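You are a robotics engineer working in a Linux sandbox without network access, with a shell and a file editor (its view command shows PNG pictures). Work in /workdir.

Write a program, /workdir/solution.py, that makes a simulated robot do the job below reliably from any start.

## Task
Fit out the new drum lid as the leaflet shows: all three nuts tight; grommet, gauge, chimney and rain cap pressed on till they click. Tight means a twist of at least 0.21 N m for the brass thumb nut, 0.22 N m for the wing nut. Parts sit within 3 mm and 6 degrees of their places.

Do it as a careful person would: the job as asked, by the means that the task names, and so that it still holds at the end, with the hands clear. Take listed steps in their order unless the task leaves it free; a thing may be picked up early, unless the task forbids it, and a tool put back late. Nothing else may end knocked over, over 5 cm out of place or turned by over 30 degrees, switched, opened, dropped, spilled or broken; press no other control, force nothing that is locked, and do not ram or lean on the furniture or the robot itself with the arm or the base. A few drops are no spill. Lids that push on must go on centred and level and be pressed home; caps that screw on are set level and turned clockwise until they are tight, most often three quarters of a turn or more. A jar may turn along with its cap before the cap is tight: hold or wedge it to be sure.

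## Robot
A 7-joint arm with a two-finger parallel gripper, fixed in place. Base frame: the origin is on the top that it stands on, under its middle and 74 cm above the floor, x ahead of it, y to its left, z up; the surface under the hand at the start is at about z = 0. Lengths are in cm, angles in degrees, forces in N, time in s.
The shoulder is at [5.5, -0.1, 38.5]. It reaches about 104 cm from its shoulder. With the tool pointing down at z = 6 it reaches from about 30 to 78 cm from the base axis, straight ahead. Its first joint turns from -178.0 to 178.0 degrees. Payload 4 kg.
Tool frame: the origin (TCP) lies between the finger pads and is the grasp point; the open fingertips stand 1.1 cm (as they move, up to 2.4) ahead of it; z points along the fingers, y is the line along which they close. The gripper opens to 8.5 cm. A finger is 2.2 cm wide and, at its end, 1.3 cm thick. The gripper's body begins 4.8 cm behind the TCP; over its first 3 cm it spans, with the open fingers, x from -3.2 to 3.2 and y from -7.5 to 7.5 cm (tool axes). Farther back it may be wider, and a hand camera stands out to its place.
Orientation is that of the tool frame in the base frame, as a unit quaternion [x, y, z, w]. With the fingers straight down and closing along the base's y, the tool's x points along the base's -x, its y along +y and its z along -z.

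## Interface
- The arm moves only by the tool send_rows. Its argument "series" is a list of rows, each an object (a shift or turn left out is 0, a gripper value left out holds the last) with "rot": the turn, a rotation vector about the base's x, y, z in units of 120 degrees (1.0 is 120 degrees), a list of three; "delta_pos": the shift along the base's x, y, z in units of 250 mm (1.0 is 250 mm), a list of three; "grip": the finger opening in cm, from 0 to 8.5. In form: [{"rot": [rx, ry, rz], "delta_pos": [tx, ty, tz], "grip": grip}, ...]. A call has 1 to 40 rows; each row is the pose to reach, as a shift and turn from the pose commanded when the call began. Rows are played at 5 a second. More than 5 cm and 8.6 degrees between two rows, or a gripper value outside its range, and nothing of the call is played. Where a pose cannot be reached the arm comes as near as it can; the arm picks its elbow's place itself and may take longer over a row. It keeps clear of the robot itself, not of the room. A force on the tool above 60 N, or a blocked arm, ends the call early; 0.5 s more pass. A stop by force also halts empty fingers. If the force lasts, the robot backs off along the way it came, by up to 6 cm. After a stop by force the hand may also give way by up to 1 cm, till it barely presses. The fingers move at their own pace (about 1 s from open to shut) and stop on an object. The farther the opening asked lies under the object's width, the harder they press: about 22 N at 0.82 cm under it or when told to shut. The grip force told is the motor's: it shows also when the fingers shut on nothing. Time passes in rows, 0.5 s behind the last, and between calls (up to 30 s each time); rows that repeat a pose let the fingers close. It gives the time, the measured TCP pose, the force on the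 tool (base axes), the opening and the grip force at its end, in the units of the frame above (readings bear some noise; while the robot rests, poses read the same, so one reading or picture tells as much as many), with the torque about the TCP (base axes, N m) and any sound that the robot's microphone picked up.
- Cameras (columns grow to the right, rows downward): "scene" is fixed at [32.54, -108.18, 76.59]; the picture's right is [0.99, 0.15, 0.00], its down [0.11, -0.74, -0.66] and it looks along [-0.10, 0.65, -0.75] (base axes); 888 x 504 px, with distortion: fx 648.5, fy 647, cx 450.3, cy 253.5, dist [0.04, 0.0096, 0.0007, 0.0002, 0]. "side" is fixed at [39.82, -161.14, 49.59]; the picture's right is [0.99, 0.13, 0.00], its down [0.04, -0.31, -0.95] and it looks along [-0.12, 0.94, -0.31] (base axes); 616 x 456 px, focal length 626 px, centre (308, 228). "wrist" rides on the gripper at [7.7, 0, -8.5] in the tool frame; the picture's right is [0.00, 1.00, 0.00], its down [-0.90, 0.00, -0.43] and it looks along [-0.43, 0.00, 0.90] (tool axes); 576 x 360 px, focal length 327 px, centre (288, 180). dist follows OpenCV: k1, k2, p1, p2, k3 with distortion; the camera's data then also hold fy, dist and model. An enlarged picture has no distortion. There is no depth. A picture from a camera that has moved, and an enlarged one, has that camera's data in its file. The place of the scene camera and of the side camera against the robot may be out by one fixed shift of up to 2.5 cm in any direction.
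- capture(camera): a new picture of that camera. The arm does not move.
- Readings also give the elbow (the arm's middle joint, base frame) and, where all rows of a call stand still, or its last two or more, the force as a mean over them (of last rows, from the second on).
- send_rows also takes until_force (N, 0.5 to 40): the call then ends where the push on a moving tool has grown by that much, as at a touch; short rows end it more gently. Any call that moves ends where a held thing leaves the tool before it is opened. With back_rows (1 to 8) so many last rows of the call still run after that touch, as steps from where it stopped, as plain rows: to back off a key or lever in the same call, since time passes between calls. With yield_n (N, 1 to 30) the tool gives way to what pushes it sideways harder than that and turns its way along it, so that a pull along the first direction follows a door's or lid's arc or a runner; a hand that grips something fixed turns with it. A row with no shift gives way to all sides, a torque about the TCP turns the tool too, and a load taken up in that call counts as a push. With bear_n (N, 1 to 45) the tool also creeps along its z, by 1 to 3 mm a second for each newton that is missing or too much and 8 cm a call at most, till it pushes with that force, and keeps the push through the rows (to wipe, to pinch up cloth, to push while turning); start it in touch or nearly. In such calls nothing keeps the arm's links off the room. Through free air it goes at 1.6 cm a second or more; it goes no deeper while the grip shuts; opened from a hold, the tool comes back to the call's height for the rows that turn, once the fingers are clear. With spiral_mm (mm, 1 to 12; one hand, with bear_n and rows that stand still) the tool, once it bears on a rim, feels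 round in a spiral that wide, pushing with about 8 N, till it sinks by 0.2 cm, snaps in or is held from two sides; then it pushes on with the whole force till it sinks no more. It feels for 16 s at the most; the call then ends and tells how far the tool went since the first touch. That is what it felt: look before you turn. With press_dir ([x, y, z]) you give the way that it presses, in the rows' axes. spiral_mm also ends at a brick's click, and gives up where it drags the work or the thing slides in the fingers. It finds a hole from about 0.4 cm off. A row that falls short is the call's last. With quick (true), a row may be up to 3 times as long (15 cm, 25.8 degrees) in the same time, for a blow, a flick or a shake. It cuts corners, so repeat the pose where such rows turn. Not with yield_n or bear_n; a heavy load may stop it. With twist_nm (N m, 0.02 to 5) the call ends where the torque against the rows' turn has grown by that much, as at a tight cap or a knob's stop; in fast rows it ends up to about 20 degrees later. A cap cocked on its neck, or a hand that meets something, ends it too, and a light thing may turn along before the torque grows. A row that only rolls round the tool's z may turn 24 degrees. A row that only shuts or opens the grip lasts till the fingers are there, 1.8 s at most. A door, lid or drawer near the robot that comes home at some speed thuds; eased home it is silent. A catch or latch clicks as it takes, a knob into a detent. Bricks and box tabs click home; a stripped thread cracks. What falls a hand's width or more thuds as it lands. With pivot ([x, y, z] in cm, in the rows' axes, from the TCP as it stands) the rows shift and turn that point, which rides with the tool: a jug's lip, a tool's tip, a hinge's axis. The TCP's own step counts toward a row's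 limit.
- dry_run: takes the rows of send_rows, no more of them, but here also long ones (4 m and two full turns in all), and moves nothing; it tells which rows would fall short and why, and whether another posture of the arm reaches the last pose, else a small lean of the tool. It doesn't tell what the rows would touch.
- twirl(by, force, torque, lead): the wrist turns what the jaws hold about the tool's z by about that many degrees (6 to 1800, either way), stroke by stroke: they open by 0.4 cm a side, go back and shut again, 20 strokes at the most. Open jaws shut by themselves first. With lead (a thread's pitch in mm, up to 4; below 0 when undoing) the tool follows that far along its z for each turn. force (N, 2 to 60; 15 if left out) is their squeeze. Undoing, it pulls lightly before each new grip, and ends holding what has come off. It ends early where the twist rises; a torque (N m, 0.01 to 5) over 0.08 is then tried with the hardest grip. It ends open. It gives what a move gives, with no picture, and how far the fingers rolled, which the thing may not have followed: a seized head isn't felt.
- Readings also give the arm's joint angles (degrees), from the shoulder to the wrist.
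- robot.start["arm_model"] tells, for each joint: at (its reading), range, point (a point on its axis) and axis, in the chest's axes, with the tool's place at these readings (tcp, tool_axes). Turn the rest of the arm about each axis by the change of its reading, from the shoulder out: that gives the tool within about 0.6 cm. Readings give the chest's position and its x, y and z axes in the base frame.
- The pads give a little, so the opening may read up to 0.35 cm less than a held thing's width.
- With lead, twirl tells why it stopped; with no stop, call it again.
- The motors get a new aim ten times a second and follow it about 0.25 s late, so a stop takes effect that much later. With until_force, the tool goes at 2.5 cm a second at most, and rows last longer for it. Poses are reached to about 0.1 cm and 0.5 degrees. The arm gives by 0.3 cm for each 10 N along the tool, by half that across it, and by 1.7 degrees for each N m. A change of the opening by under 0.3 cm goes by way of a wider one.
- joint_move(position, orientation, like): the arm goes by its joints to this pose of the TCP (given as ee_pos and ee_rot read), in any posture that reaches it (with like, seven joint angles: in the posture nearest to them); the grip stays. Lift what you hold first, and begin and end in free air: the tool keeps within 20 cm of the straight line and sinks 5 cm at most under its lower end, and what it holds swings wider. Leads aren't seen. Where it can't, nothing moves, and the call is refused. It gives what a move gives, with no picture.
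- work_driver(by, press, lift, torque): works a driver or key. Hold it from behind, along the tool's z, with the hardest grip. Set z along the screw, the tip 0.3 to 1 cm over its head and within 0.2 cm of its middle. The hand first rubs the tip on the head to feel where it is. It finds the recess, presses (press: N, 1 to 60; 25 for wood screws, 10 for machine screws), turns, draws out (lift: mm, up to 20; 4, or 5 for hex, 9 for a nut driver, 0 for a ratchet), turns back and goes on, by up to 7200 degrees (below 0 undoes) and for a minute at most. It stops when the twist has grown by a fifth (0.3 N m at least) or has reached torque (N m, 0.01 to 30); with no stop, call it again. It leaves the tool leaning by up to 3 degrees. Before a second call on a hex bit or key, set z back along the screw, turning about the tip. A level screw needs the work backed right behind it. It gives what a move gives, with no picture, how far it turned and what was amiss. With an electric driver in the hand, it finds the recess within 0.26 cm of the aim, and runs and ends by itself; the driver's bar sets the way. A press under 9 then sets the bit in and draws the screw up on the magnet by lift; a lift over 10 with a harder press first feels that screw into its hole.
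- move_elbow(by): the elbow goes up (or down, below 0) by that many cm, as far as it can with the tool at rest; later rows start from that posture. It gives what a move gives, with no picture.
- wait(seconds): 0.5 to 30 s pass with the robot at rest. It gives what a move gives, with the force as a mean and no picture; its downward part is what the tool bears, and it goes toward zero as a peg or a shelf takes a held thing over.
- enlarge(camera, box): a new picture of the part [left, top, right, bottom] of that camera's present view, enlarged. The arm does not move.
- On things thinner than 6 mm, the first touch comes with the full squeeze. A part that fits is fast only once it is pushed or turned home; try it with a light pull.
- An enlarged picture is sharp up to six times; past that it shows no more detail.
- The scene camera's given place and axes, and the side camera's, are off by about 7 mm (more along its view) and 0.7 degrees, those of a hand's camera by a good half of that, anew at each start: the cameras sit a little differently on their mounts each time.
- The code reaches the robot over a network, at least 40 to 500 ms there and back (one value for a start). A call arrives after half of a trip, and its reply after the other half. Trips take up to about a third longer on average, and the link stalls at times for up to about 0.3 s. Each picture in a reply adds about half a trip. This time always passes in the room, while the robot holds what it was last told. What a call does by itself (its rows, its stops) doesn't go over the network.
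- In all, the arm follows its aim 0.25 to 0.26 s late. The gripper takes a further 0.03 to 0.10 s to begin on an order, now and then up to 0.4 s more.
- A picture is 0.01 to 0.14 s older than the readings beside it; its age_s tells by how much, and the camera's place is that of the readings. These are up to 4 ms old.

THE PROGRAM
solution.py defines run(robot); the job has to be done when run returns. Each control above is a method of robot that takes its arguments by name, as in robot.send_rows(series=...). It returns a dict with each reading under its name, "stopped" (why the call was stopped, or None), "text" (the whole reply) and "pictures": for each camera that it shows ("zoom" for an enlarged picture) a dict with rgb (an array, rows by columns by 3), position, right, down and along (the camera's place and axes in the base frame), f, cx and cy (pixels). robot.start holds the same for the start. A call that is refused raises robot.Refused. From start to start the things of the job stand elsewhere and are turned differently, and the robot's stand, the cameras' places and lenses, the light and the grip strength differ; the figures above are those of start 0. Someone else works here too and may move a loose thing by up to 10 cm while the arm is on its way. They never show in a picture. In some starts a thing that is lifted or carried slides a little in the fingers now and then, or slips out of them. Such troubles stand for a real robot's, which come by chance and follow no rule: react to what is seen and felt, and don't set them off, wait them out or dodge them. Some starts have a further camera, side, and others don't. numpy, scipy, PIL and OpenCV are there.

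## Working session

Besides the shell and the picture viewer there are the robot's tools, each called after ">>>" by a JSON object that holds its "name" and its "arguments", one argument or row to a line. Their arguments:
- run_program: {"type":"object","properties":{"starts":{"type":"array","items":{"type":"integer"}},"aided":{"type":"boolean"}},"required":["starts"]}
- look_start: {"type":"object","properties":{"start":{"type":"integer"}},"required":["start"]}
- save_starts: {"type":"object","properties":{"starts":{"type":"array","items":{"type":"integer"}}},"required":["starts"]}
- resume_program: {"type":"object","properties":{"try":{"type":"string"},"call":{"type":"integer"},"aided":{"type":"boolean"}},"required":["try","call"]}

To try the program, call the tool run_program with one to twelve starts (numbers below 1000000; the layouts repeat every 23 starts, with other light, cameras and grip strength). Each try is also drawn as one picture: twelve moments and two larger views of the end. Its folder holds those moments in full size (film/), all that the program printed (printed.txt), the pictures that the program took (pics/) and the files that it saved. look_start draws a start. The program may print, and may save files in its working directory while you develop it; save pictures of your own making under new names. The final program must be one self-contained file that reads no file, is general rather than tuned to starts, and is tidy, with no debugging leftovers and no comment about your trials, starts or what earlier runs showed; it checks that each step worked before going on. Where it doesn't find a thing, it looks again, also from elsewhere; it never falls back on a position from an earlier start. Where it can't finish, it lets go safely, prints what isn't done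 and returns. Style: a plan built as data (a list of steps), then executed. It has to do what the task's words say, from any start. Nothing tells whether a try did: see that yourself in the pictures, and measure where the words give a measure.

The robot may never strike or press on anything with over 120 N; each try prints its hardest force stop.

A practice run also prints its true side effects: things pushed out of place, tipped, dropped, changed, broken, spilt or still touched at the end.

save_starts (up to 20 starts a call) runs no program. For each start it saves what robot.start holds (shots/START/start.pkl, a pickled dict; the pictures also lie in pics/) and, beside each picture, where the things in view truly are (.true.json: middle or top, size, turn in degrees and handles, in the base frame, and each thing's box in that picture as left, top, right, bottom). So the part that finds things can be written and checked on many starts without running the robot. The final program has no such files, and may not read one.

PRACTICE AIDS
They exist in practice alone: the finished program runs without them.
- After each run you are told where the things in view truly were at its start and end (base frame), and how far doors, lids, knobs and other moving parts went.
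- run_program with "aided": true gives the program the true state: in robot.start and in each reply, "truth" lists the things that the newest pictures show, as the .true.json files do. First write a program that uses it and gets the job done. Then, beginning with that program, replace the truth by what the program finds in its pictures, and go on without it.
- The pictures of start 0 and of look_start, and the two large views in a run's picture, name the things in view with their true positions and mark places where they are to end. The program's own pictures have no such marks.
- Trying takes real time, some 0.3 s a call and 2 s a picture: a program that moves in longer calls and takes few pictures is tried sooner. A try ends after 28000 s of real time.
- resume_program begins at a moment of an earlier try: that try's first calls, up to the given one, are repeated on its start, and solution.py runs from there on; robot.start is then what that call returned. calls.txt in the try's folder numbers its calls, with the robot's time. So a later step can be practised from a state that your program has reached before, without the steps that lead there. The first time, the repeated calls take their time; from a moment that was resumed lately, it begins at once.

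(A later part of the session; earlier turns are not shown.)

```bash
cd /workdir/runs; ls; ls 013_start3; cat 013_start3/printed.txt | tail -20; grep -n "=====" 013_start3/trace.txt; awk '/===== first thumb/,/===== second thumb/' 013_start3/trace.txt | cut -c1-230
```

```text
001_start0
003_start0
004_start0
005_start0
006_start0
007_start0
008_start23
009_start23
010_start1
010_start2
010_start3
010_start4
010_start5
010_start6
010_start7
010_start8
011_start2
011_start4
011_start7
012_start4
013_start3
013_start4
013_start7
calls.txt
film
film.png
log.pkl
pics
printed.txt
solution.py
state.pkl
trace.txt
second spacer: the part is no longer where it was; trying again
end t 1262.3 calls 660 cpu 231
46:===== first spacer t 39.5 call 14
83:===== second spacer t 118.6 call 41
145:===== handle bar t 201.7 call 84
187:===== first thumb nut t 264.9 call 114
329:===== second thumb nut t 475.6 call 245
454:===== damper disc t 669.7 call 359
494:===== washer t 721.8 call 387
531:===== wing nut t 771.5 call 414
669:===== grommet t 986.9 call 539
708:===== gauge t 1052.4 call 568
750:===== chimney t 1112.5 call 598
792:===== rain cap t 1170.3 call 628
===== first thumb nut t 264.9 call 114
    115 send 16 t 269.7 [32.35, -63.31, 13.35] F [0.06, -0.22, -0.14] [0.01, -0.01, -0.02] g 8.53 0.0 [-77, 61, -21, 61, 23, 51, -10]  
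    116 picture 37 zoom
    117 send 7 t 271.9 [40.1, -59.74, 13.38] F [0.16, -0.02, 0.02] [0.0, 0.01, 0.04] g 8.53 0.1 [-68, 61, -19, 60, 23, 51, -16]  
    118 picture 38 zoom
polish thumb q 0.57 [ 36.39 -61.9    1.02] tilt 0.0 yaw -0.3 | true-est [0.01 0.   0.03] tilt 0 yaw -45.0 [0.3s]
best lean -4 heading 210 w 2.85 hand [-0.11 -0.06  2.69] cost 0.27 pick [ 69.24   4.42  64.31 -83.07] place [ 29.62  13.79  12.8  -35.65] target tilt 0 yaw 17 [4.1s]
    119 send 18 t 280.9 [36.19, -61.97, 7.16] F [-0.21, 0.0, -0.18] [-0.01, 0.0, 0.05] g 4.23 0.1 [-67, 73, -4, 40, 0, 67, -85]  
    120 picture 39 zoom
refine thumb [0.1, 0.1, 0.1] q 0.58 moved [-0.11 -0.11  0.14] [0. 0. 0.] [ 36.28 -62.02   1.17] tilt 0.0 yaw -0.3 | true-est [ 0.12  0.12 -0.12] tilt 0 yaw -45.0
refine thumb [0.2, 0.2, 0.2] q 0.50 moved [-0.01 -0.03 -0.02] [0. 0. 0.] [ 36.38 -61.94   1.  ] tilt 0.0 yaw -0.3 | true-est [0.02 0.04 0.05] tilt 0 yaw -45.0
    121 send 2 t 282.2 [36.32, -62.02, 7.03] F [0.2, 0.2, -0.3] [0.0, 0.02, -0.02] g 4.23 0.1 [-67, 74, -4, 40, 0, 67, -85]  
    122 send 7 until=5.0 t 284.2 [36.23, -62.03, 4.14] F [0.0, 0.4, 0.1] [0.0, -0.01, 0.02] g 4.23 0.1 [-67, 76, -4, 40, 0, 65, -84]  
    123 send 6 until=2.5 t 286.0 [36.31, -62.0, 3.76] F [0.3, -0.1, -0.3] [-0.03, 0.01, 0.0] g 4.23 0.0 [-67, 77, -4, 39, 0, 65, -84]  
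    124 send 2 t 287.4 [36.31, -62.03, 3.79] F [-0.22, -0.19, -0.14] [0.0, 0.02, 0.0] g 2.7 37.1 [-67, 77, -4, 39, 0, 65, -84]  
    125 send 8 until=12.0 t 289.7 [36.38, -62.14, 6.95] F [0.3, -0.3, -0.9] [0.0, -0.05, 0.04] g 2.7 38.1 [-68, 74, -6, 39, 2, 67, -85]  
    126 send 19 t 294.1 [9.92, -27.9, 15.02] F [-0.58, 0.1, -0.5] [-0.02, -0.01, -0.05] g 2.7 37.7 [-95, 29, -13, 133, 8, 22, -57]  
    127 picture 40 zoom
    128 picture 41 wrist
refine thumb [0.05, 0.03, 0.05] q 0.68 moved [ 0.05 -0.02  0.01] [ 0.43 -0.37 -0.  ] [ 10.04 -27.84  12.27] tilt 0.8 yaw 16.6 | true-est [ 0.06  0.15 -0.02] tilt 0 yaw -20.0
check_hold held [ 0.08 -0.05  2.75] [ 10.04 -27.84  12.27] tilt 0.8 yaw 16.6 | true-est [ 0.06  0.15 -0.02] tilt 0 yaw -20.0 [1.7s]
refine new drum lid [0.4, 0.4, 0] q 0.65 moved [-0.06  0.03  0.  ] [ 0.    0.   -0.09] [ 14.26 -31.76  -0.  ] tilt 0.0 yaw -43.4 | true-est [0.04 0.06 0.05] tilt 0 yaw -44.0
    129 send 4 t 298.1 [9.94, -27.82, 13.0] F [-0.7, 0.5, -0.7] [0.03, -0.02, 0.01] g 2.7 37.8 [-92, 32, -9, 135, 9, 16, -59]  
    130 send 13 until=4.0 t 301.2 [9.93, -27.87, 12.03] F [-0.8, 0.1, -0.7] [0.03, -0.02, 0.01] g 2.7 37.2 [-91, 34, -8, 135, 10, 14, -59]  row 13: FORCE by as much as was asked; t
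    131 send 3 t 302.4 [9.93, -27.87, 12.03] F [-0.16, 0.1, -0.65] [0.03, 0.03, 0.01] g 2.7 38.0 [-91, 34, -8, 135, 10, 14, -59]  
    132 send 3 until=4.0 t 303.7 [9.93, -27.87, 12.03] F [-0.5, 0.9, 0.5] [0.03, 0.06, 0.0] g 2.7 38.1 [-91, 34, -8, 135, 10, 14, -59]  row 3: FORCE by as much as was asked; th
sink left 0.78 of 1.40 [0.0s]
    133 send 2 t 304.9 [9.93, -27.87, 12.02] F [-0.21, -0.29, -0.02] [-0.03, -0.01, -0.02] g 4.11 0.1 [-91, 34, -8, 135, 10, 14, -59]  
    134 send 4 t 306.3 [10.06, -27.88, 14.13] F [0.1, 0.6, 0.1] [-0.01, 0.0, -0.01] g 4.11 0.1 [-92, 30, -10, 134, 8, 18, -58]  
    135 send 11 t 309.4 [14.3, -27.97, 21.73] F [0.02, 0.16, 0.1] [0.02, -0.02, 0.01] g 8.49 0.1 [-97, 16, -29, 134, 19, 28, -28]  
    136 picture 42 zoom
    137 send 7 t 311.6 [5.63, -29.47, 21.74] F [0.05, 0.06, 0.22] [-0.03, -0.02, -0.01] g 8.49 0.0 [-115, 16, -28, 133, 16, 28, -6]  
    138 picture 43 zoom
polish thumb q 0.64 [ 10.11 -27.82   9.34] tilt 0.0 yaw 16.6 | true-est [-0.01  0.12 -0.09] tilt 0 yaw -20.0 [0.4s]
    139 send 15 t 315.9 [10.07, -27.91, 14.86] F [-0.16, 0.24, 0.11] [0.01, 0.0, 0.02] g 4.02 0.1 [-110, 33, -37, 135, 48, 26, 32]  
    140 send 13 until=4.0 t 319.1 [10.2, -27.87, 11.22] F [0.0, 0.8, -0.4] [-0.02, 0.01, 0.01] g 4.02 0.0 [-100, 37, -24, 136, 59, 17, 22]  
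    141 send 2 t 320.5 [10.2, -27.7, 11.22] F [0.13, 2.01, 0.98] [0.08, -0.01, 0.0] g 2.66 37.9 [-100, 37, -24, 137, 59, 17, 22]  
    142 send 2 t 321.5 [10.2, -27.7, 11.22] F [0.7, 2.6, 1.6] [0.09, -0.04, -0.02] g 2.66 38.1 [-100, 37, -24, 137, 59, 17, 22]  
    143 send 9 twist=0.12 t 324.0 [9.98, -27.72, 11.14] F [-6.5, 1.2, 0.2] [-0.23, -0.04, 0.04] g 2.65 38.0 [-77, 34, 6, 138, -24, 9, -74]  
    144 send 2 t 325.8 [9.98, -27.71, 11.14] F [0.17, 0.23, 0.07] [0.0, -0.01, 0.01] g 3.98 0.0 [-77, 34, 6, 138, -24, 9, -74]  
    145 send 9 t 328.4 [10.19, -27.86, 11.14] F [0.2, -0.3, 0.3] [0.03, -0.04, 0.0] g 3.98 0.3 [-96, 36, -20, 137, 57, 14, 24]  
    146 send 2 t 329.4 [10.17, -27.91, 11.27] F [-0.2, -0.4, 0.7] [0.02, 0.04, 0.0] g 3.98 0.1 [-97, 36, -20, 137, 56, 14, 24]  
    147 send 2 t 330.4 [10.17, -27.9, 11.27] F [0.8, 0.7, 0.3] [0.03, 0.0, 0.03] g 3.98 0.0 [-97, 36, -20, 137, 56, 14, 24]  
    148 send 2 t 331.5 [10.04, -27.94, 11.25] F [0.2, 0.1, -0.3] [0.0, -0.03, 0.0] g 3.98 0.0 [-97, 36, -20, 137, 56, 14, 25]  
    149 send 2 t 332.4 [10.13, -27.79, 11.23] F [0.4, -0.8, 0.0] [0.03, 0.01, -0.02] g 3.98 0.1 [-97, 36, -20, 137, 56, 14, 24]  
    150 send 2 t 334.0 [10.12, -27.7, 11.25] F [0.25, 1.62, 0.91] [0.08, 0.02, 0.06] g 2.69 37.8 [-97, 36, -20, 137, 56, 14, 24]  
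    151 send 2 t 335.0 [10.12, -27.7, 11.25] F [-0.4, 2.1, 4.6] [0.08, 0.01, 0.04] g 2.69 37.3 [-97, 36, -20, 137, 56, 14, 24]  
    152 send 9 twist=0.12 t 337.4 [10.07, -27.73, 11.17] F [-3.0, 0.0, 0.8] [0.02, -0.01, 0.01] g 2.66 37.9 [-77, 34, 7, 138, -26, 9, -73]  
    153 send 2 t 338.7 [10.17, -27.67, 11.17] F [-0.45, 0.08, 0.15] [-0.01, -0.04, -0.01] g 4.0 0.1 [-77, 34, 7, 138, -25, 9, -73]  
    154 send 9 t 341.1 [10.21, -27.76, 11.27] F [-0.3, 0.5, 0.4] [0.0, -0.02, -0.02] g 4.0 0.1 [-98, 36, -21, 137, 57, 15, 24]  
    155 send 2 t 342.1 [10.14, -27.78, 11.38] F [0.8, 0.3, 0.0] [-0.01, 0.04, 0.01] g 4.0 0.0 [-98, 36, -22, 137, 56, 15, 24]  
    156 send 2 t 343.5 [10.11, -27.7, 11.37] F [0.06, 1.34, 0.53] [0.07, -0.01, 0.01] g 2.69 37.7 [-98, 36, -22, 137, 56, 15, 24]  
    157 send 2 t 344.5 [10.11, -27.7, 11.37] F [-1.0, 3.4, 4.3] [0.02, -0.02, 0.03] g 2.69 37.9 [-98, 36, -22, 137, 56, 15, 24]  
    158 send 9 twist=0.12 t 347.0 [10.09, -27.71, 11.33] F [-1.7, 2.8, 5.7] [0.02, 0.01, 0.05] g 2.69 38.0 [-77, 34, 7, 138, -25, 9, -74]  
    159 send 2 t 348.6 [10.09, -27.7, 11.32] F [0.05, 0.32, 0.0] [-0.02, 0.03, -0.01] g 3.86 0.1 [-77, 34, 7, 138, -25, 9, -74]  
    160 send 9 t 351.1 [10.13, -27.82, 11.14] F [0.0, 0.2, -0.8] [0.01, 0.02, 0.02] g 3.86 0.0 [-96, 36, -19, 137, 56, 14, 25]  
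    161 send 2 t 352.1 [10.12, -27.81, 11.14] F [0.2, -0.2, 0.3] [0.0, 0.01, 0.02] g 3.86 0.1 [-96, 36, -19, 137, 55, 14, 25]  
    162 send 2 t 353.5 [10.12, -27.69, 11.14] F [0.06, 2.13, 0.48] [0.05, 0.02, 0.01] g 2.64 37.6 [-96, 36, -19, 137, 55, 14, 25]  
    163 send 2 t 354.5 [10.12, -27.69, 11.14] F [-2.7, 2.7, 7.2] [0.08, -0.06, 0.03] g 2.64 38.0 [-96, 36, -19, 137, 55, 14, 25]  
    164 send 9 twist=0.12 t 357.0 [10.09, -27.7, 11.08] F [-3.0, 3.6, -0.2] [-0.07, 0.0, 0.02] g 2.7 37.8 [-77, 34, 6, 138, -23, 9, -76]  
    165 send 2 t 358.6 [10.09, -27.7, 11.08] F [-0.08, 0.32, 0.05] [-0.02, -0.02, -0.02] g 4.0 0.1 [-77, 34, 6, 138, -23, 9, -76]  
    166 send 9 t 361.2 [10.17, -27.91, 11.12] F [-0.1, 0.7, 0.5] [0.01, -0.02, -0.01] g 4.0 0.0 [-98, 37, -22, 136, 56, 16, 24]  
    167 send 2 t 362.2 [10.2, -27.94, 11.21] F [0.0, -0.1, 0.1] [0.02, 0.01, -0.01] g 4.0 0.1 [-97, 36, -21, 137, 57, 15, 24]  
    168 send 2 t 363.2 [10.1, -27.91, 11.25] F [0.3, -0.2, -0.8] [-0.01, -0.02, 0.03] g 4.0 0.0 [-98, 36, -21, 137, 57, 15, 24]  
    169 send 2 t 364.2 [10.1, -27.9, 11.24] F [0.0, 0.2, 0.0] [-0.01, -0.02, -0.02] g 4.0 0.0 [-98, 36, -21, 137, 57, 15, 24]  
    170 send 2 t 365.2 [10.14, -27.81, 11.28] F [0.5, 0.9, -0.3] [0.03, 0.0, -0.01] g 4.0 0.1 [-98, 37, -22, 137, 56, 16, 25]  
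    171 send 2 t 366.6 [10.17, -27.72, 11.29] F [0.43, 1.89, 0.82] [0.02, 0.04, -0.01] g 2.67 37.9 [-98, 37, -22, 137, 56, 16, 25]  
    172 send 2 t 367.6 [10.17, -27.72, 11.29] F [0.9, 2.8, 4.1] [0.05, -0.01, 0.01] g 2.67 38.0 [-98, 37, -22, 137, 56, 16, 25]  
    173 send 9 twist=0.12 t 370.1 [10.02, -27.68, 11.24] F [-3.7, 2.4, 1.3] [-0.16, -0.04, 0.02] g 2.67 37.2 [-78, 34, 6, 138, -21, 9, -78]  
    174 send 2 t 371.7 [10.02, -27.68, 11.24] F [0.06, -0.07, -0.11] [-0.02, -0.02, -0.01] g 3.97 0.2 [-78, 34, 6, 138, -21, 9, -78]  
    175 send 9 t 374.2 [10.09, -27.93, 11.25] F [-0.5, 0.8, 0.3] [0.03, 0.03, 0.01] g 3.97 0.1 [-99, 37, -23, 137, 58, 16, 22]  
    176 send 2 t 375.2 [10.21, -27.88, 11.26] F [0.3, 0.9, -0.5] [0.02, -0.01, -0.01] g 3.97 0.0 [-99, 37, -23, 137, 58, 16, 22]  
    177 send 2 t 376.2 [10.2, -27.88, 11.26] F [-0.5, 0.0, 0.7] [-0.03, 0.03, -0.03] g 3.97 0.1 [-99, 37, -23, 137, 58, 16, 22]  
    178 send 2 t 377.2 [10.19, -27.84, 11.31] F [-0.4, 0.1, 0.3] [-0.01, -0.03, 0.0] g 3.97 0.1 [-99, 37, -23, 137, 58, 16, 22]  
    179 send 2 t 378.2 [10.13, -27.83, 11.28] F [-1.0, -0.9, -0.2] [-0.02, -0.01, -0.02] g 3.97 0.1 [-99, 37, -23, 137, 58, 16, 22]  
    180 send 2 t 379.6 [10.12, -27.7, 11.28] F [0.3, 2.01, 0.73] [0.07, -0.01, 0.01] g 2.67 38.0 [-99, 37, -23, 137, 58, 16, 22]  
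    181 send 2 t 380.7 [10.12, -27.7, 11.28] F [-0.5, 2.3, 4.6] [0.04, 0.01, 0.0] g 2.67 38.4 [-99, 37, -23, 137, 58, 16, 22]  
    182 send 9 twist=0.12 t 383.1 [10.08, -27.7, 11.2] F [-0.1, 2.3, 0.4] [-0.04, 0.0, 0.06] g 2.67 37.5 [-78, 34, 5, 138, -24, 8, -75]  
    183 send 2 t 384.4 [10.1, -27.79, 11.22] F [-0.42, 0.57, 0.1] [-0.01, 0.03, 0.0] g 3.93 0.0 [-78, 34, 6, 138, -23, 9, -75]  
    184 send 9 t 386.8 [9.97, -27.77, 11.25] F [0.7, 0.8, -0.8] [0.0, 0.0, 0.02] g 3.93 0.1 [-99, 37, -22, 137, 59, 15, 23]  
    185 send 2 t 387.8 [10.12, -27.86, 11.34] F [0.8, 0.2, -0.3] [0.03, 0.01, -0.01] g 3.93 0.0 [-99, 37, -23, 137, 58, 16, 23]  
    186 send 2 t 389.2 [10.11, -27.69, 11.37] F [0.03, 2.03, 0.72] [0.01, 0.01, 0.01] g 2.67 38.0 [-99, 37, -23, 137, 58, 16, 23]  
    187 send 2 t 390.3 [10.12, -27.69, 11.36] F [-0.5, 2.8, 4.4] [0.09, -0.01, 0.01] g 2.67 37.7 [-99, 37, -23, 137, 58, 16, 23]  
    188 send 9 twist=0.12 t 392.8 [10.06, -27.7, 11.29] F [-1.2, 3.5, 6.1] [-0.05, 0.01, 0.03] g 2.67 37.1 [-78, 34, 6, 138, -21, 9, -78]  
    189 send 2 t 394.4 [10.06, -27.69, 11.28] F [-0.06, -0.11, -0.14] [0.0, 0.01, 0.03] g 3.92 0.0 [-78, 34, 6, 138, -21, 8, -78]  
    190 send 9 t 396.9 [10.17, -27.91, 11.1] F [0.1, 0.0, -0.2] [0.03, 0.0, -0.02] g 3.92 0.0 [-98, 37, -23, 137, 59, 16, 21]  
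    191 send 2 t 397.9 [10.17, -27.93, 11.18] F [0.0, -0.1, 0.2] [0.01, 0.0, -0.04] g 3.92 0.1 [-99, 37, -23, 137, 59, 16, 22]  
    192 send 2 t 398.9 [10.17, -27.93, 11.29] F [0.3, 0.0, 0.2] [0.03, -0.01, -0.01] g 3.92 0.2 [-99, 37, -23, 137, 59, 17, 22]  
    193 send 2 t 400.0 [10.13, -27.89, 11.27] F [0.0, 0.6, -0.1] [-0.03, 0.0, -0.02] g 3.92 0.0 [-99, 37, -23, 137, 59, 16, 22]  
    194 send 2 t 401.0 [10.08, -27.81, 11.28] F [-0.6, -0.3, -0.8] [0.03, 0.01, 0.01] g 3.92 0.0 [-99, 37, -23, 137, 59, 16, 22]  
    195 send 2 t 402.4 [10.1, -27.69, 11.26] F [0.05, 1.79, 0.61] [0.05, 0.01, 0.02] g 2.7 37.8 [-99, 37, -23, 137, 59, 16, 22]  
    196 send 2 t 403.4 [10.11, -27.68, 11.26] F [-0.8, 2.2, 4.9] [0.09, 0.01, 0.01] g 2.7 37.7 [-99, 37, -23, 137, 59, 16, 22]  
    197 send 10 twist=0.12 t 406.1 [10.11, -27.68, 11.22] F [-0.8, 2.5, 1.3] [-0.02, -0.03, 0.0] g 2.7 38.1 [-78, 34, 5, 138, -19, 8, -80]  
    198 send 2 t 407.3 [10.12, -27.78, 11.22] F [-0.12, 0.44, -0.04] [0.01, 0.01, 0.01] g 3.92 0.1 [-78, 34, 5, 138, -19, 8, -80]  
    199 send 9 t 409.8 [10.2, -27.78, 11.15] F [-0.2, -0.3, -1.1] [-0.02, 0.01, -0.01] g 3.92 0.1 [-98, 37, -23, 137, 61, 16, 19]  
    200 send 2 t 410.8 [10.07, -27.83, 11.26] F [0.8, 0.6, -0.1] [-0.02, -0.02, 0.01] g 3.92 0.0 [-99, 37, -23, 137, 61, 16, 20]  
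    201 send 2 t 412.4 [10.08, -27.71, 11.25] F [-0.11, 2.11, 0.94] [0.05, -0.02, -0.01] g 2.7 38.0 [-100, 37, -25, 137, 59, 17, 21]  
    202 send 2 t 413.4 [10.08, -27.7, 11.25] F [1.0, 3.7, 5.3] [0.06, -0.03, 0.01] g 2.7 37.3 [-100, 37, -25, 137, 59, 17, 21]  
    203 send 9 twist=0.12 t 415.9 [10.13, -27.69, 11.18] F [1.9, 3.1, 1.1] [-0.05, -0.18, -0.02] g 2.7 37.7 [-78, 34, 6, 138, -24, 9, -75]  
    204 send 2 t 417.7 [10.13, -27.68, 11.18] F [0.15, 0.19, -0.01] [0.01, -0.01, 0.03] g 4.0 0.0 [-78, 34, 6, 138, -24, 9, -75]  
    205 send 9 t 420.2 [10.05, -27.95, 11.15] F [0.5, 0.3, 0.6] [-0.02, 0.01, -0.04] g 4.0 0.2 [-98, 37, -22, 137, 58, 15, 22]  
    206 send 2 t 421.2 [10.08, -28.01, 11.23] F [0.5, -0.6, -0.3] [-0.01, 0.0, 0.03] g 4.0 0.1 [-99, 37, -23, 137, 58, 16, 23]  
    207 send 2 t 422.2 [10.12, -27.87, 11.22] F [1.0, 1.2, 0.3] [0.0, -0.02, -0.02] g 4.0 0.1 [-98, 37, -22, 137, 58, 16, 22]  
    208 send 2 t 423.6 [10.14, -27.68, 11.21] F [0.18, 2.71, 1.37] [0.03, 0.05, -0.01] g 2.68 37.4 [-98, 37, -22, 137, 58, 16, 23]  
    209 send 2 t 424.6 [10.14, -27.68, 11.21] F [1.1, 4.7, 5.3] [0.01, 0.02, 0.0] g 2.68 37.8 [-98, 37, -22, 137, 58, 16, 23]  
    210 send 9 twist=0.12 t 427.1 [10.04, -27.69, 11.13] F [-1.9, 3.3, 0.0] [-0.08, -0.02, 0.0] g 2.68 38.1 [-77, 34, 7, 138, -27, 9, -72]  
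    211 send 2 t 428.3 [10.18, -27.84, 11.25] F [-0.28, 0.87, -0.44] [0.02, -0.02, 0.03] g 3.99 0.1 [-76, 34, 8, 138, -26, 10, -72]  
    212 send 9 t 430.8 [10.07, -27.98, 11.19] F [-0.6, 1.1, -0.1] [0.0, 0.03, -0.01] g 3.99 0.0 [-98, 37, -22, 137, 57, 16, 24]  
    213 send 2 t 431.8 [10.19, -27.96, 11.29] F [0.0, 0.2, 0.7] [-0.01, -0.01, 0.05] g 3.99 0.0 [-98, 37, -22, 137, 57, 16, 24]  
    214 send 2 t 432.8 [10.08, -27.99, 11.26] F [-0.5, -0.1, -0.6] [0.01, -0.01, 0.0] g 3.99 0.0 [-98, 37, -22, 137, 57, 16, 24]  
    215 send 2 t 433.8 [10.05, -27.89, 11.26] F [0.3, -0.3, 0.5] [-0.03, 0.01, 0.02] g 3.99 0.0 [-98, 37, -22, 137, 57, 16, 24]  
    216 send 2 t 434.8 [10.14, -27.86, 11.27] F [0.2, 0.5, 0.2] [0.03, 0.0, 0.03] g 3.99 0.0 [-98, 37, -22, 137, 57, 16, 24]  
    217 send 2 t 436.2 [10.15, -27.71, 11.27] F [0.13, 1.88, 0.22] [0.03, 0.0, 0.03] g 2.66 37.6 [-98, 37, -22, 137, 57, 16, 24]  
    218 send 2 t 437.2 [10.15, -27.71, 11.27] F [-0.6, 1.8, 5.7] [0.11, -0.03, -0.04] g 2.66 37.9 [-98, 37, -22, 137, 57, 16, 24]  
    219 send 9 twist=0.12 t 439.6 [10.07, -27.69, 11.19] F [-3.2, 1.7, -0.5] [-0.23, -0.02, 0.03] g 2.66 38.2 [-77, 34, 7, 138, -25, 9, -75]  
    220 send 2 t 440.9 [10.1, -27.79, 11.19] F [-0.53, 0.26, -0.23] [0.04, 0.01, 0.01] g 3.98 0.1 [-76, 34, 7, 138, -24, 9, -74]  
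    221 send 9 t 443.4 [10.13, -27.72, 11.25] F [0.3, 0.0, 0.8] [0.02, -0.01, 0.01] g 3.98 0.1 [-98, 36, -22, 137, 58, 15, 22]  
    222 send 2 t 444.4 [10.15, -27.7, 11.25] F [-0.2, 0.5, -0.1] [-0.01, 0.0, -0.01] g 3.98 0.0 [-98, 36, -21, 137, 58, 15, 22]  
    223 send 2 t 445.4 [10.14, -27.73, 11.35] F [-0.2, -0.2, -0.4] [-0.01, -0.02, -0.01] g 3.98 0.0 [-98, 36, -22, 137, 58, 15, 23]  
    224 send 2 t 446.4 [10.19, -27.83, 11.35] F [-0.4, -0.3, 0.2] [-0.01, -0.02, -0.03] g 3.98 0.2 [-98, 36, -22, 137, 57, 16, 23]  
    225 send 2 t 447.4 [10.03, -27.76, 11.22] F [-0.1, 0.1, -0.7] [-0.03, -0.01, -0.02] g 3.98 0.2 [-99, 37, -22, 137, 57, 15, 24]  
    226 send 2 t 448.8 [10.02, -27.69, 11.25] F [-0.28, 1.56, 0.45] [-0.01, 0.0, 0.0] g 2.68 37.8 [-99, 37, -22, 137, 57, 15, 24]  
    227 send 2 t 449.8 [10.02, -27.69, 11.25] F [-0.8, 3.1, 3.5] [0.07, -0.02, -0.01] g 2.68 38.0 [-99, 37, -22, 137, 57, 15, 24]  
    228 send 9 twist=0.12 t 452.3 [10.14, -27.7, 11.18] F [0.5, 3.6, 4.7] [-0.01, -0.15, 0.06] g 2.68 38.6 [-79, 34, 5, 138, -20, 9, -78]  
    229 send 2 t 454.1 [10.14, -27.7, 11.17] F [-0.25, -0.15, 0.08] [0.01, 0.03, 0.0] g 3.94 0.0 [-79, 34, 5, 138, -20, 9, -78]  
    230 send 9 t 456.6 [10.13, -27.88, 11.26] F [0.5, -0.2, -1.3] [0.02, 0.04, 0.01] g 3.94 0.0 [-100, 37, -24, 137, 60, 16, 21]  
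    231 send 2 t 457.6 [10.02, -27.91, 11.21] F [-0.6, 0.5, 0.2] [0.02, 0.02, 0.01] g 3.94 0.1 [-100, 37, -24, 137, 60, 17, 21]  
    232 send 2 t 458.6 [10.02, -27.91, 11.22] F [0.3, -0.1, 0.1] [-0.02, 0.0, 0.02] g 3.94 0.0 [-100, 37, -24, 137, 60, 17, 21]  
    233 send 2 t 459.7 [10.12, -27.9, 11.23] F [1.5, -0.6, 0.1] [0.0, 0.02, 0.04] g 3.94 0.2 [-100, 37, -24, 137, 60, 16, 21]  
    234 send 2 t 460.8 [10.13, -27.91, 11.23] F [-0.5, 0.5, -1.0] [0.03, -0.01, 0.0] g 3.94 0.1 [-100, 37, -24, 137, 60, 16, 21]  
    235 send 2 t 462.1 [10.12, -27.68, 11.2] F [0.16, 2.32, 0.87] [0.05, -0.01, 0.01] g 2.68 37.6 [-99, 37, -24, 137, 61, 16, 20]  
    236 send 2 t 463.1 [10.12, -27.68, 11.2] F [1.1, 3.7, 4.6] [0.06, -0.02, -0.01] g 2.68 38.0 [-99, 37, -24, 137, 61, 16, 20]  
    237 send 10 twist=0.12 t 464.1 [10.12, -27.69, 11.2] F [1.4, 0.1, -0.2] [0.07, -0.01, -0.14] g 2.68 38.0 [-98, 37, -22, 137, 58, 16, 16]  row 2: the torque grew by the amount ask
    238 send 20 twist=0.3 t 466.4 [10.12, -27.7, 11.2] F [-0.2, 0.4, -0.2] [-0.09, -0.02, -0.08] g 2.68 37.7 [-97, 36, -20, 137, 55, 15, 12]  row 5: the torque grew by the amount ask
    239 send 10 twist=0.3 t 467.4 [10.12, -27.7, 11.2] F [0.5, 0.3, 1.0] [-0.09, 0.04, -0.11] g 2.68 37.0 [-96, 36, -20, 137, 55, 15, 11]  row 3: the torque grew by the amount ask
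    240 send 2 t 468.6 [10.12, -27.7, 11.19] F [0.03, 0.12, 0.16] [0.02, 0.0, 0.01] g 3.93 0.0 [-96, 36, -20, 137, 55, 15, 11]  
    241 send 1 t 469.7 [10.28, -27.82, 13.09] F [0.3, 0.0, -0.7] [0.01, -0.03, -0.03] g 3.93 0.1 [-101, 34, -27, 136, 50, 20, 16]  
    242 send 15 t 473.4 [14.63, -27.68, 20.96] F [-0.09, -0.16, 0.04] [0.03, -0.01, -0.02] g 8.48 0.1 [-91, 17, -23, 135, 17, 26, -26]  
    243 picture 44 zoom
    244 send 7 t 475.6 [5.72, -28.97, 20.72] F [-0.54, -0.12, 0.0] [-0.03, 0.04, 0.01] g 8.48 0.0 [-111, 17, -23, 135, 14, 25, -4]  
    245 picture 45 zoom
polish thumb q 0.66 [ 10.09 -27.79   8.58] tilt 0.0 yaw -14.6 | true-est [ 0.01  0.09 -0.13] tilt 0 yaw -37.0 [0.4s]
===== second thumb nut t 475.6 call 245
```

```bash
cd /workdir/runs; for s in 3 7; do echo "--- $s"; grep -n -B1 -A1 "torque grew" 013_start$s/trace.txt | sed 's/the torque grew by the amount ask/TQ/' | cut -d: -f2- | cut -c1-190 | grep -v '^--' | sed 's/^[0-9]*-//' ; done; tail -3 013_start3/calls.txt; sed -n 237,240p 013_start3/calls.txt
```

```text
--- 3
    236 send 2 t 463.1 [10.12, -27.68, 11.2] F [1.1, 3.7, 4.6] [0.06, -0.02, -0.01] g 2.68 38.0 [-99, 37, -24, 137, 61, 16, 20]  
    237 send 10 twist=0.12 t 464.1 [10.12, -27.69, 11.2] F [1.4, 0.1, -0.2] [0.07, -0.01, -0.14] g 2.68 38.0 [-98, 37, -22, 137, 58, 16, 16]  row 2: TQ
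    238 send 20 twist=0.3 t 466.4 [10.12, -27.7, 11.2] F [-0.2, 0.4, -0.2] [-0.09, -0.02, -0.08] g 2.68 37.7 [-97, 36, -20, 137, 55, 15, 12]  row 5: TQ
    239 send 10 twist=0.3 t 467.4 [10.12, -27.7, 11.2] F [0.5, 0.3, 1.0] [-0.09, 0.04, -0.11] g 2.68 37.0 [-96, 36, -20, 137, 55, 15, 11]  row 3: TQ
    240 send 2 t 468.6 [10.12, -27.7, 11.19] F [0.03, 0.12, 0.16] [0.02, 0.0, 0.01] g 3.93 0.0 [-96, 36, -20, 137, 55, 15, 11]  
    350 send 2 t 653.6 [18.46, -35.66, 11.25] F [-1.4, 2.1, 3.6] [0.06, 0.02, 0.01] g 2.68 37.9 [-99, 47, -40, 119, 55, 35, 29]  
    351 send 9 twist=0.12 t 656.5 [18.58, -35.62, 11.17] F [-1.0, 0.5, 0.2] [0.03, 0.1, -0.09] g 2.68 37.9 [-63, 39, 11, 120, -20, 22, -75]  row 9: TQ
    352 send 20 twist=0.3 t 659.3 [18.58, -35.63, 11.17] F [0.7, -1.2, 0.2] [0.04, -0.04, -0.2] g 2.68 37.5 [-62, 39, 13, 120, -23, 23, -80]  row 5: TQ
    353 send 10 twist=0.3 t 660.3 [18.59, -35.63, 11.17] F [-0.6, 0.8, 1.0] [-0.11, -0.05, -0.26] g 2.68 38.3 [-61, 39, 14, 120, -23, 23, -81]  row 3: TQ
    354 send 2 t 661.7 [18.6, -35.63, 11.16] F [0.08, 0.1, -0.04] [0.01, 0.0, 0.03] g 3.92 0.0 [-61, 39, 14, 120, -23, 23, -81]  
    530 send 2 t 973.3 [8.6, -37.71, 8.27] F [0.3, 0.1, -0.4] [0.07, -0.04, -0.05] g 1.4 37.8 [-94, 44, -11, 120, 24, 19, 58]  
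    531 send 9 twist=0.12 t 974.6 [8.59, -37.7, 8.26] F [-0.2, 0.2, 1.2] [-0.01, 0.08, -0.09] g 1.4 37.7 [-88, 43, -3, 120, 6, 17, 34]  row 4: TQ
    532 send 20 twist=0.3 t 978.3 [8.59, -37.71, 8.25] F [0.6, 0.8, -0.5] [0.03, 0.04, -0.1] g 1.4 37.9 [-87, 43, -1, 120, 0, 18, 27]  row 7: TQ
    533 send 10 twist=0.3 t 979.4 [8.59, -37.72, 8.25] F [-0.1, -0.7, 0.5] [0.04, 0.04, -0.11] g 1.4 37.5 [-87, 43, 0, 120, 0, 18, 26]  row 3: TQ
    534 send 2 t 980.8 [8.59, -37.71, 8.25] F [0.09, 0.08, 0.05] [0.04, 0.01, -0.01] g 4.89 0.1 [-87, 43, 0, 120, 0, 18, 26]  
--- 7
    242 send 2 t 547.1 [11.8, -29.14, 11.29] F [0.0, 3.4, 4.6] [0.09, -0.03, -0.03] g 2.68 27.8 [-99, 38, -27, 134, 57, 20, 24]  
    243 send 9 twist=0.12 t 550.2 [11.8, -29.15, 11.23] F [0.2, -0.2, 0.0] [-0.06, -0.05, -0.13] g 2.68 27.8 [-74, 35, 7, 135, -22, 12, -76]  row 9: TQ
    244 send 20 twist=0.3 t 553.8 [11.8, -29.15, 11.23] F [0.8, 0.5, 0.0] [-0.1, 0.11, -0.12] g 2.68 27.8 [-72, 35, 9, 135, -27, 12, -81]  row 6: TQ
    245 send 10 twist=0.3 t 555.2 [11.8, -29.15, 11.23] F [0.2, -0.1, 0.1] [-0.08, 0.01, -0.27] g 2.68 27.6 [-72, 35, 9, 135, -28, 12, -82]  row 3: TQ
    246 send 2 t 556.6 [11.8, -29.15, 11.23] F [-0.08, 0.08, 0.34] [-0.03, 0.04, 0.02] g 3.93 0.1 [-72, 35, 9, 135, -28, 12, -82]  
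    374 send 2 t 813.6 [19.12, -38.14, 11.32] F [-0.7, 0.1, 2.1] [0.01, -0.03, 0.01] g 2.66 27.9 [-86, 42, -21, 114, 31, 29, 52]  
    375 send 9 twist=0.12 t 814.8 [19.12, -38.14, 11.32] F [0.7, 0.2, 0.1] [-0.07, 0.07, -0.1] g 2.66 27.8 [-85, 42, -20, 114, 28, 28, 48]  row 2: TQ
    376 send 20 twist=0.3 t 816.8 [19.12, -38.14, 11.32] F [-0.4, 0.3, 1.7] [-0.02, 0.0, -0.18] g 2.66 27.7 [-84, 42, -18, 114, 27, 28, 45]  row 4: TQ
    377 send 10 twist=0.3 t 818.1 [19.11, -38.13, 11.32] F [1.1, 0.2, 1.2] [0.05, -0.01, -0.22] g 2.66 28.1 [-84, 42, -18, 114, 26, 28, 44]  row 3: TQ
    378 send 2 t 819.6 [19.11, -38.13, 11.31] F [-0.15, 0.14, -0.14] [-0.02, -0.03, -0.02] g 3.97 0.1 [-84, 42, -18, 114, 26, 28, 44]  
    556 send 2 t 1209.5 [9.07, -38.87, 8.36] F [-0.4, 0.7, 2.6] [0.1, -0.05, 0.04] g 1.4 28.4 [-98, 45, -17, 117, 34, 22, 49]  
    557 send 9 twist=0.12 t 1210.9 [9.09, -38.91, 8.35] F [1.1, -0.2, -0.4] [-0.11, 0.03, -0.04] g 1.48 28.0 [-94, 44, -11, 118, 23, 20, 30]  row 3: TQ
    558 send 20 twist=0.3 t 1213.4 [9.05, -38.89, 8.35] F [-0.3, -0.5, 0.4] [0.02, 0.1, 0.07] g 1.4 27.6 [-92, 44, -9, 118, 18, 19, 22]  row 8: TQ
    559 send 10 twist=0.3 t 1214.9 [9.04, -38.88, 8.35] F [0.1, 0.2, 0.4] [0.0, 0.1, 0.05] g 1.4 27.8 [-92, 44, -8, 118, 16, 19, 20]  row 3: TQ
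    560 send 2 t 1216.6 [9.04, -38.88, 8.34] F [-0.1, 0.26, 0.08] [0.01, 0.01, -0.01] g 4.91 0.0 [-91, 44, -8, 118, 16, 19, 20]  
658 1260.3 s send_rows
659 1260.4 s enlarge
660 1262.3 s send_rows
237 464.1 s send_rows
238 466.4 s send_rows
239 467.4 s send_rows
240 468.6 s send_rows
```

```bash
cd /workdir/runs; awk '/===== grommet/,0' 013_start3/trace.txt | grep -v picture | grep -E "until|sink|=====|polish|check_hold|best" | cut -c1-210 | grep -v "until=5.0\|until=12"; cat 013_start7/printed.txt
```

```text
===== grommet t 986.9 call 539
polish grommet q 0.80 [ 48.05 -60.88   1.38] tilt 0.0 yaw 0.0 | true-est [0.05 0.08 0.02] tilt 0 yaw -45.0 [0.3s]
best lean -12 heading 75 w 2.6 hand [0.11 0.39 3.31] cost 1.80 pick [ 69.96  11.28  59.73 120.51] place [35.94 42.02 17.76 38.26] target tilt 0 yaw -44 [2.6s]
    548 send 6 until=2.5 t 1016.9 [48.16, -60.46, 4.76] F [0.5, 0.9, 0.8] [0.02, 0.01, 0.01] g 3.96 0.0 [-54, 78, -10, 36, 23, 61, 117]  
check_hold held [0.32 0.04 3.46] [ 23.86 -30.48   6.96] tilt 0.5 yaw -43.6 | true-est [0.13 0.07 0.14] tilt 2 yaw -86.0 [2.0s]
    558 send 13 until=4.0 t 1035.7 [24.14, -30.12, 7.21] F [-0.8, 0.5, 1.5] [-0.01, 0.01, 0.02] g 2.45 37.7 [-42, 45, 9, 124, 21, 14, 60]  
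    559 send 5 until=4.0 t 1036.9 [24.13, -30.17, 7.09] F [1.4, -1.7, -0.5] [0.17, 0.01, 0.0] g 2.45 37.1 [-43, 45, 9, 124, 21, 14, 60] snap row 3: FORCE by as much as was asked; th
    561 send 4 until=4.0 t 1039.5 [24.12, -30.18, 7.09] F [-0.4, -1.4, -1.0] [0.1, -0.02, 0.01] g 2.4 38.1 [-43, 45, 8, 124, 21, 14, 60]  row 4: FORCE by as much as was asked; th
sink left -0.06 of 0.80 [0.0s]
    562 send 17 until=24.0 t 1042.5 [24.12, -30.18, 7.08] F [0.5, -0.4, 0.2] [-0.06, -0.06, -0.02] g 2.4 37.8 [-43, 45, 9, 124, 22, 14, 60]  row 12: FORCE by as much as was asked; t
polish grommet q 0.79 [ 23.88 -30.32   3.65] tilt 0.0 yaw -43.3 | true-est [0.02 0.02 0.05] tilt 0 yaw -79.0 [0.4s]
===== gauge t 1052.4 call 568
polish gauge q 0.56 [ 53.68 -55.13   1.45] tilt 0.0 yaw 17.9 | true-est [0.02 0.03 0.  ] tilt 0 yaw -45.0 [0.3s]
polish gauge q 0.73 [ 53.67 -55.14   1.45] tilt 0.0 yaw -44.3 | true-est [0.03 0.04 0.  ] tilt 0 yaw -45.0 [0.4s]
best lean 4 heading 15 w 4.6 hand [-0.1  -0.03  6.94] cost 0.97 pick [70.91  1.47 69.08 20.52] place [33.37 16.86  7.41 49.11] target tilt 0 yaw -43 [3.1s]
    577 send 6 until=2.5 t 1072.0 [53.57, -55.05, 8.38] F [-0.1, -0.5, 1.0] [-0.02, 0.0, 0.05] g 5.98 0.2 [-47, 75, 10, 33, -12, 68, 24]  
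check_hold held [-0.38  0.03  6.99] [ 23.95 -30.37   8.11] tilt 0.8 yaw -42.7 | true-est [0.05 0.01 0.04] tilt 1 yaw -43.0 [1.9s]
    586 send 13 until=4.0 t 1090.8 [23.76, -30.22, 11.98] F [0.1, -0.2, -0.1] [0.01, -0.02, -0.03] g 4.68 36.8 [-60, 35, 2, 128, -14, 14, 47]  
    587 send 11 until=4.0 t 1092.9 [23.76, -30.22, 10.28] F [1.5, 0.9, -2.9] [-0.02, -0.03, 0.01] g 4.68 36.8 [-61, 38, 0, 129, -14, 10, 47]  row 7: FORCE by as much as was asked; th
    589 send 14 until=4.0 t 1095.4 [23.79, -30.25, 10.27] F [0.8, 0.5, -0.5] [-0.03, -0.02, -0.01] g 4.68 36.6 [-61, 38, 0, 129, -14, 10, 47]  row 4: FORCE by as much as was asked; th
sink left 1.77 of 4.20 [0.0s]
    590 send 17 until=24.0 t 1099.4 [23.81, -30.23, 9.02] F [1.1, 1.4, 6.0] [0.05, -0.12, -0.01] g 4.68 36.6 [-61, 40, 0, 129, -14, 8, 47]  
    591 send 17 until=36.0 t 1103.4 [23.84, -30.27, 8.18] F [0.7, 5.4, 25.4] [0.05, 0.0, 0.01] g 4.68 35.9 [-62, 42, -1, 129, -14, 6, 47] snap 
polish gauge q 0.76 [ 23.9 -30.4   1.6] tilt 0.0 yaw -42.1 | true-est [-0.    0.1  -0.05] tilt 1 yaw -43.0 [0.5s]
polish gauge q 0.76 [ 23.9 -30.4   1.6] tilt 0.0 yaw -42.2 | true-est [-0.    0.1  -0.05] tilt 1 yaw -43.0 [0.5s]
===== chimney t 1112.5 call 598
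polish chimney q 0.68 [ 41.3  -42.81   0.94] tilt 0.0 yaw 0.0 | true-est [-0.    0.11  0.06] tilt 0 yaw -45.0 [0.3s]
best lean -12 heading 285 w 4.4 hand [ 0.05 -0.19  5.95] cost 0.80 pick [ 61.71   5.19  61.21 -19.48] place [30.72  3.57 20.92 -2.67] target tilt 0 yaw 1 [5.7s]
    607 send 6 until=2.5 t 1134.9 [41.37, -43.06, 6.9] F [0.3, 0.6, 0.6] [-0.04, -0.03, 0.01] g 5.83 0.1 [-43, 64, 22, 67, -26, 65, -6]  
check_hold held [1.   0.03 5.78] [ 15.56 -22.25   8.7 ] tilt 0.4 yaw 1.1 | true-est [0.06 0.14 0.  ] tilt 0 yaw -44.0 [1.9s]
    616 send 13 until=4.0 t 1152.1 [15.4, -22.46, 11.18] F [1.4, -0.4, -0.8] [0.02, 0.01, 0.0] g 4.41 37.2 [-56, 37, 17, 133, -26, 26, 22]  
    617 send 2 until=4.0 t 1153.1 [15.38, -22.44, 10.9] F [0.2, 0.1, -1.4] [0.0, 0.01, 0.03] g 4.41 37.0 [-56, 38, 17, 133, -26, 25, 23]  
    618 send 10 until=4.0 t 1155.1 [15.42, -22.48, 10.36] F [0.9, 0.1, -3.2] [-0.02, -0.03, -0.02] g 4.41 37.2 [-57, 39, 16, 133, -26, 24, 23] snap row 7: FORCE by as much as was asked; th
    620 send 5 until=4.0 t 1157.9 [15.42, -22.49, 10.36] F [0.7, 0.3, -1.6] [0.03, 0.0, 0.0] g 4.41 36.8 [-57, 39, 16, 133, -26, 24, 23]  row 5: FORCE by as much as was asked; th
sink left -0.00 of 1.43 [0.0s]
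    621 send 17 until=24.0 t 1162.0 [15.44, -22.49, 9.44] F [-0.1, -1.2, 17.0] [0.04, 0.05, 0.03] g 4.41 37.6 [-58, 40, 15, 133, -27, 23, 24]  
polish chimney q 0.40 [ 15.32 -22.19   4.12] tilt 0.0 yaw 2.0 | true-est [-0.02 -0.    0.38] tilt 0 yaw -43.0 [0.3s]
===== rain cap t 1170.3 call 628
polish cap q 0.77 [ 47.31 -48.77   0.89] tilt 0.0 yaw 0.0 | true-est [-0.01  0.07  0.11] tilt 0 yaw -45.0 [0.3s]
best lean -8 heading 285 w 5.6 hand [ 0.02 -0.06  2.75] cost 0.53 pick [ 68.15   3.51  68.11 -22.61] place [28.87  2.44 19.97 -3.65] target tilt 0 yaw 2 [3.3s]
    637 send 5 until=2.5 t 1194.0 [47.32, -48.81, 3.65] F [1.5, 0.6, -0.6] [0.0, 0.0, 0.01] g 7.06 0.0 [-44, 75, 21, 46, -25, 70, -13]  
check_hold held [0.3  0.05 2.77] [ 15.16 -22.07  14.02] tilt 0.9 yaw 1.9 | true-est [ 0.03 -0.    0.08] tilt 0 yaw -43.0 [2.2s]
    645 send 13 until=4.0 t 1211.7 [15.4, -22.27, 13.51] F [0.3, -0.6, -0.9] [0.0, 0.01, 0.0] g 5.51 36.8 [-55, 30, 18, 138, -26, 22, 22] pop 
    646 send 9 until=4.0 t 1214.0 [15.35, -22.32, 13.0] F [0.4, 0.7, -0.1] [0.07, 0.07, 0.0] g 5.51 37.3 [-56, 32, 17, 138, -26, 21, 22] snap row 8: FORCE by as much as was asked; th
    648 send 4 until=4.0 t 1216.5 [15.42, -22.3, 13.02] F [0.2, -1.1, -0.1] [0.02, 0.04, 0.05] g 5.51 36.9 [-56, 32, 17, 138, -26, 21, 22]  row 4: FORCE by as much as was asked; th
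sink left -0.06 of 1.20 [0.0s]
    649 send 17 until=24.0 t 1219.0 [15.43, -22.31, 13.01] F [0.0, 0.1, 0.5] [-0.01, -0.01, -0.02] g 5.51 36.4 [-56, 32, 16, 138, -26, 21, 22]  row 9: FORCE by as much as was asked; th
polish cap q 0.80 [ 15.36 -22.24  10.21] tilt 0.0 yaw -43.5 | true-est [0.04 0.04 0.09] tilt 0 yaw -44.0 [0.4s]
second spacer: the part slipped out of the fingers; trying again
first thumb nut: the part slipped out of the fingers; trying again
second thumb nut: the part is no longer where it was; trying again
wing nut: the part slipped out of the fingers; trying again
end t 1643.8 calls 699 cpu 397
```

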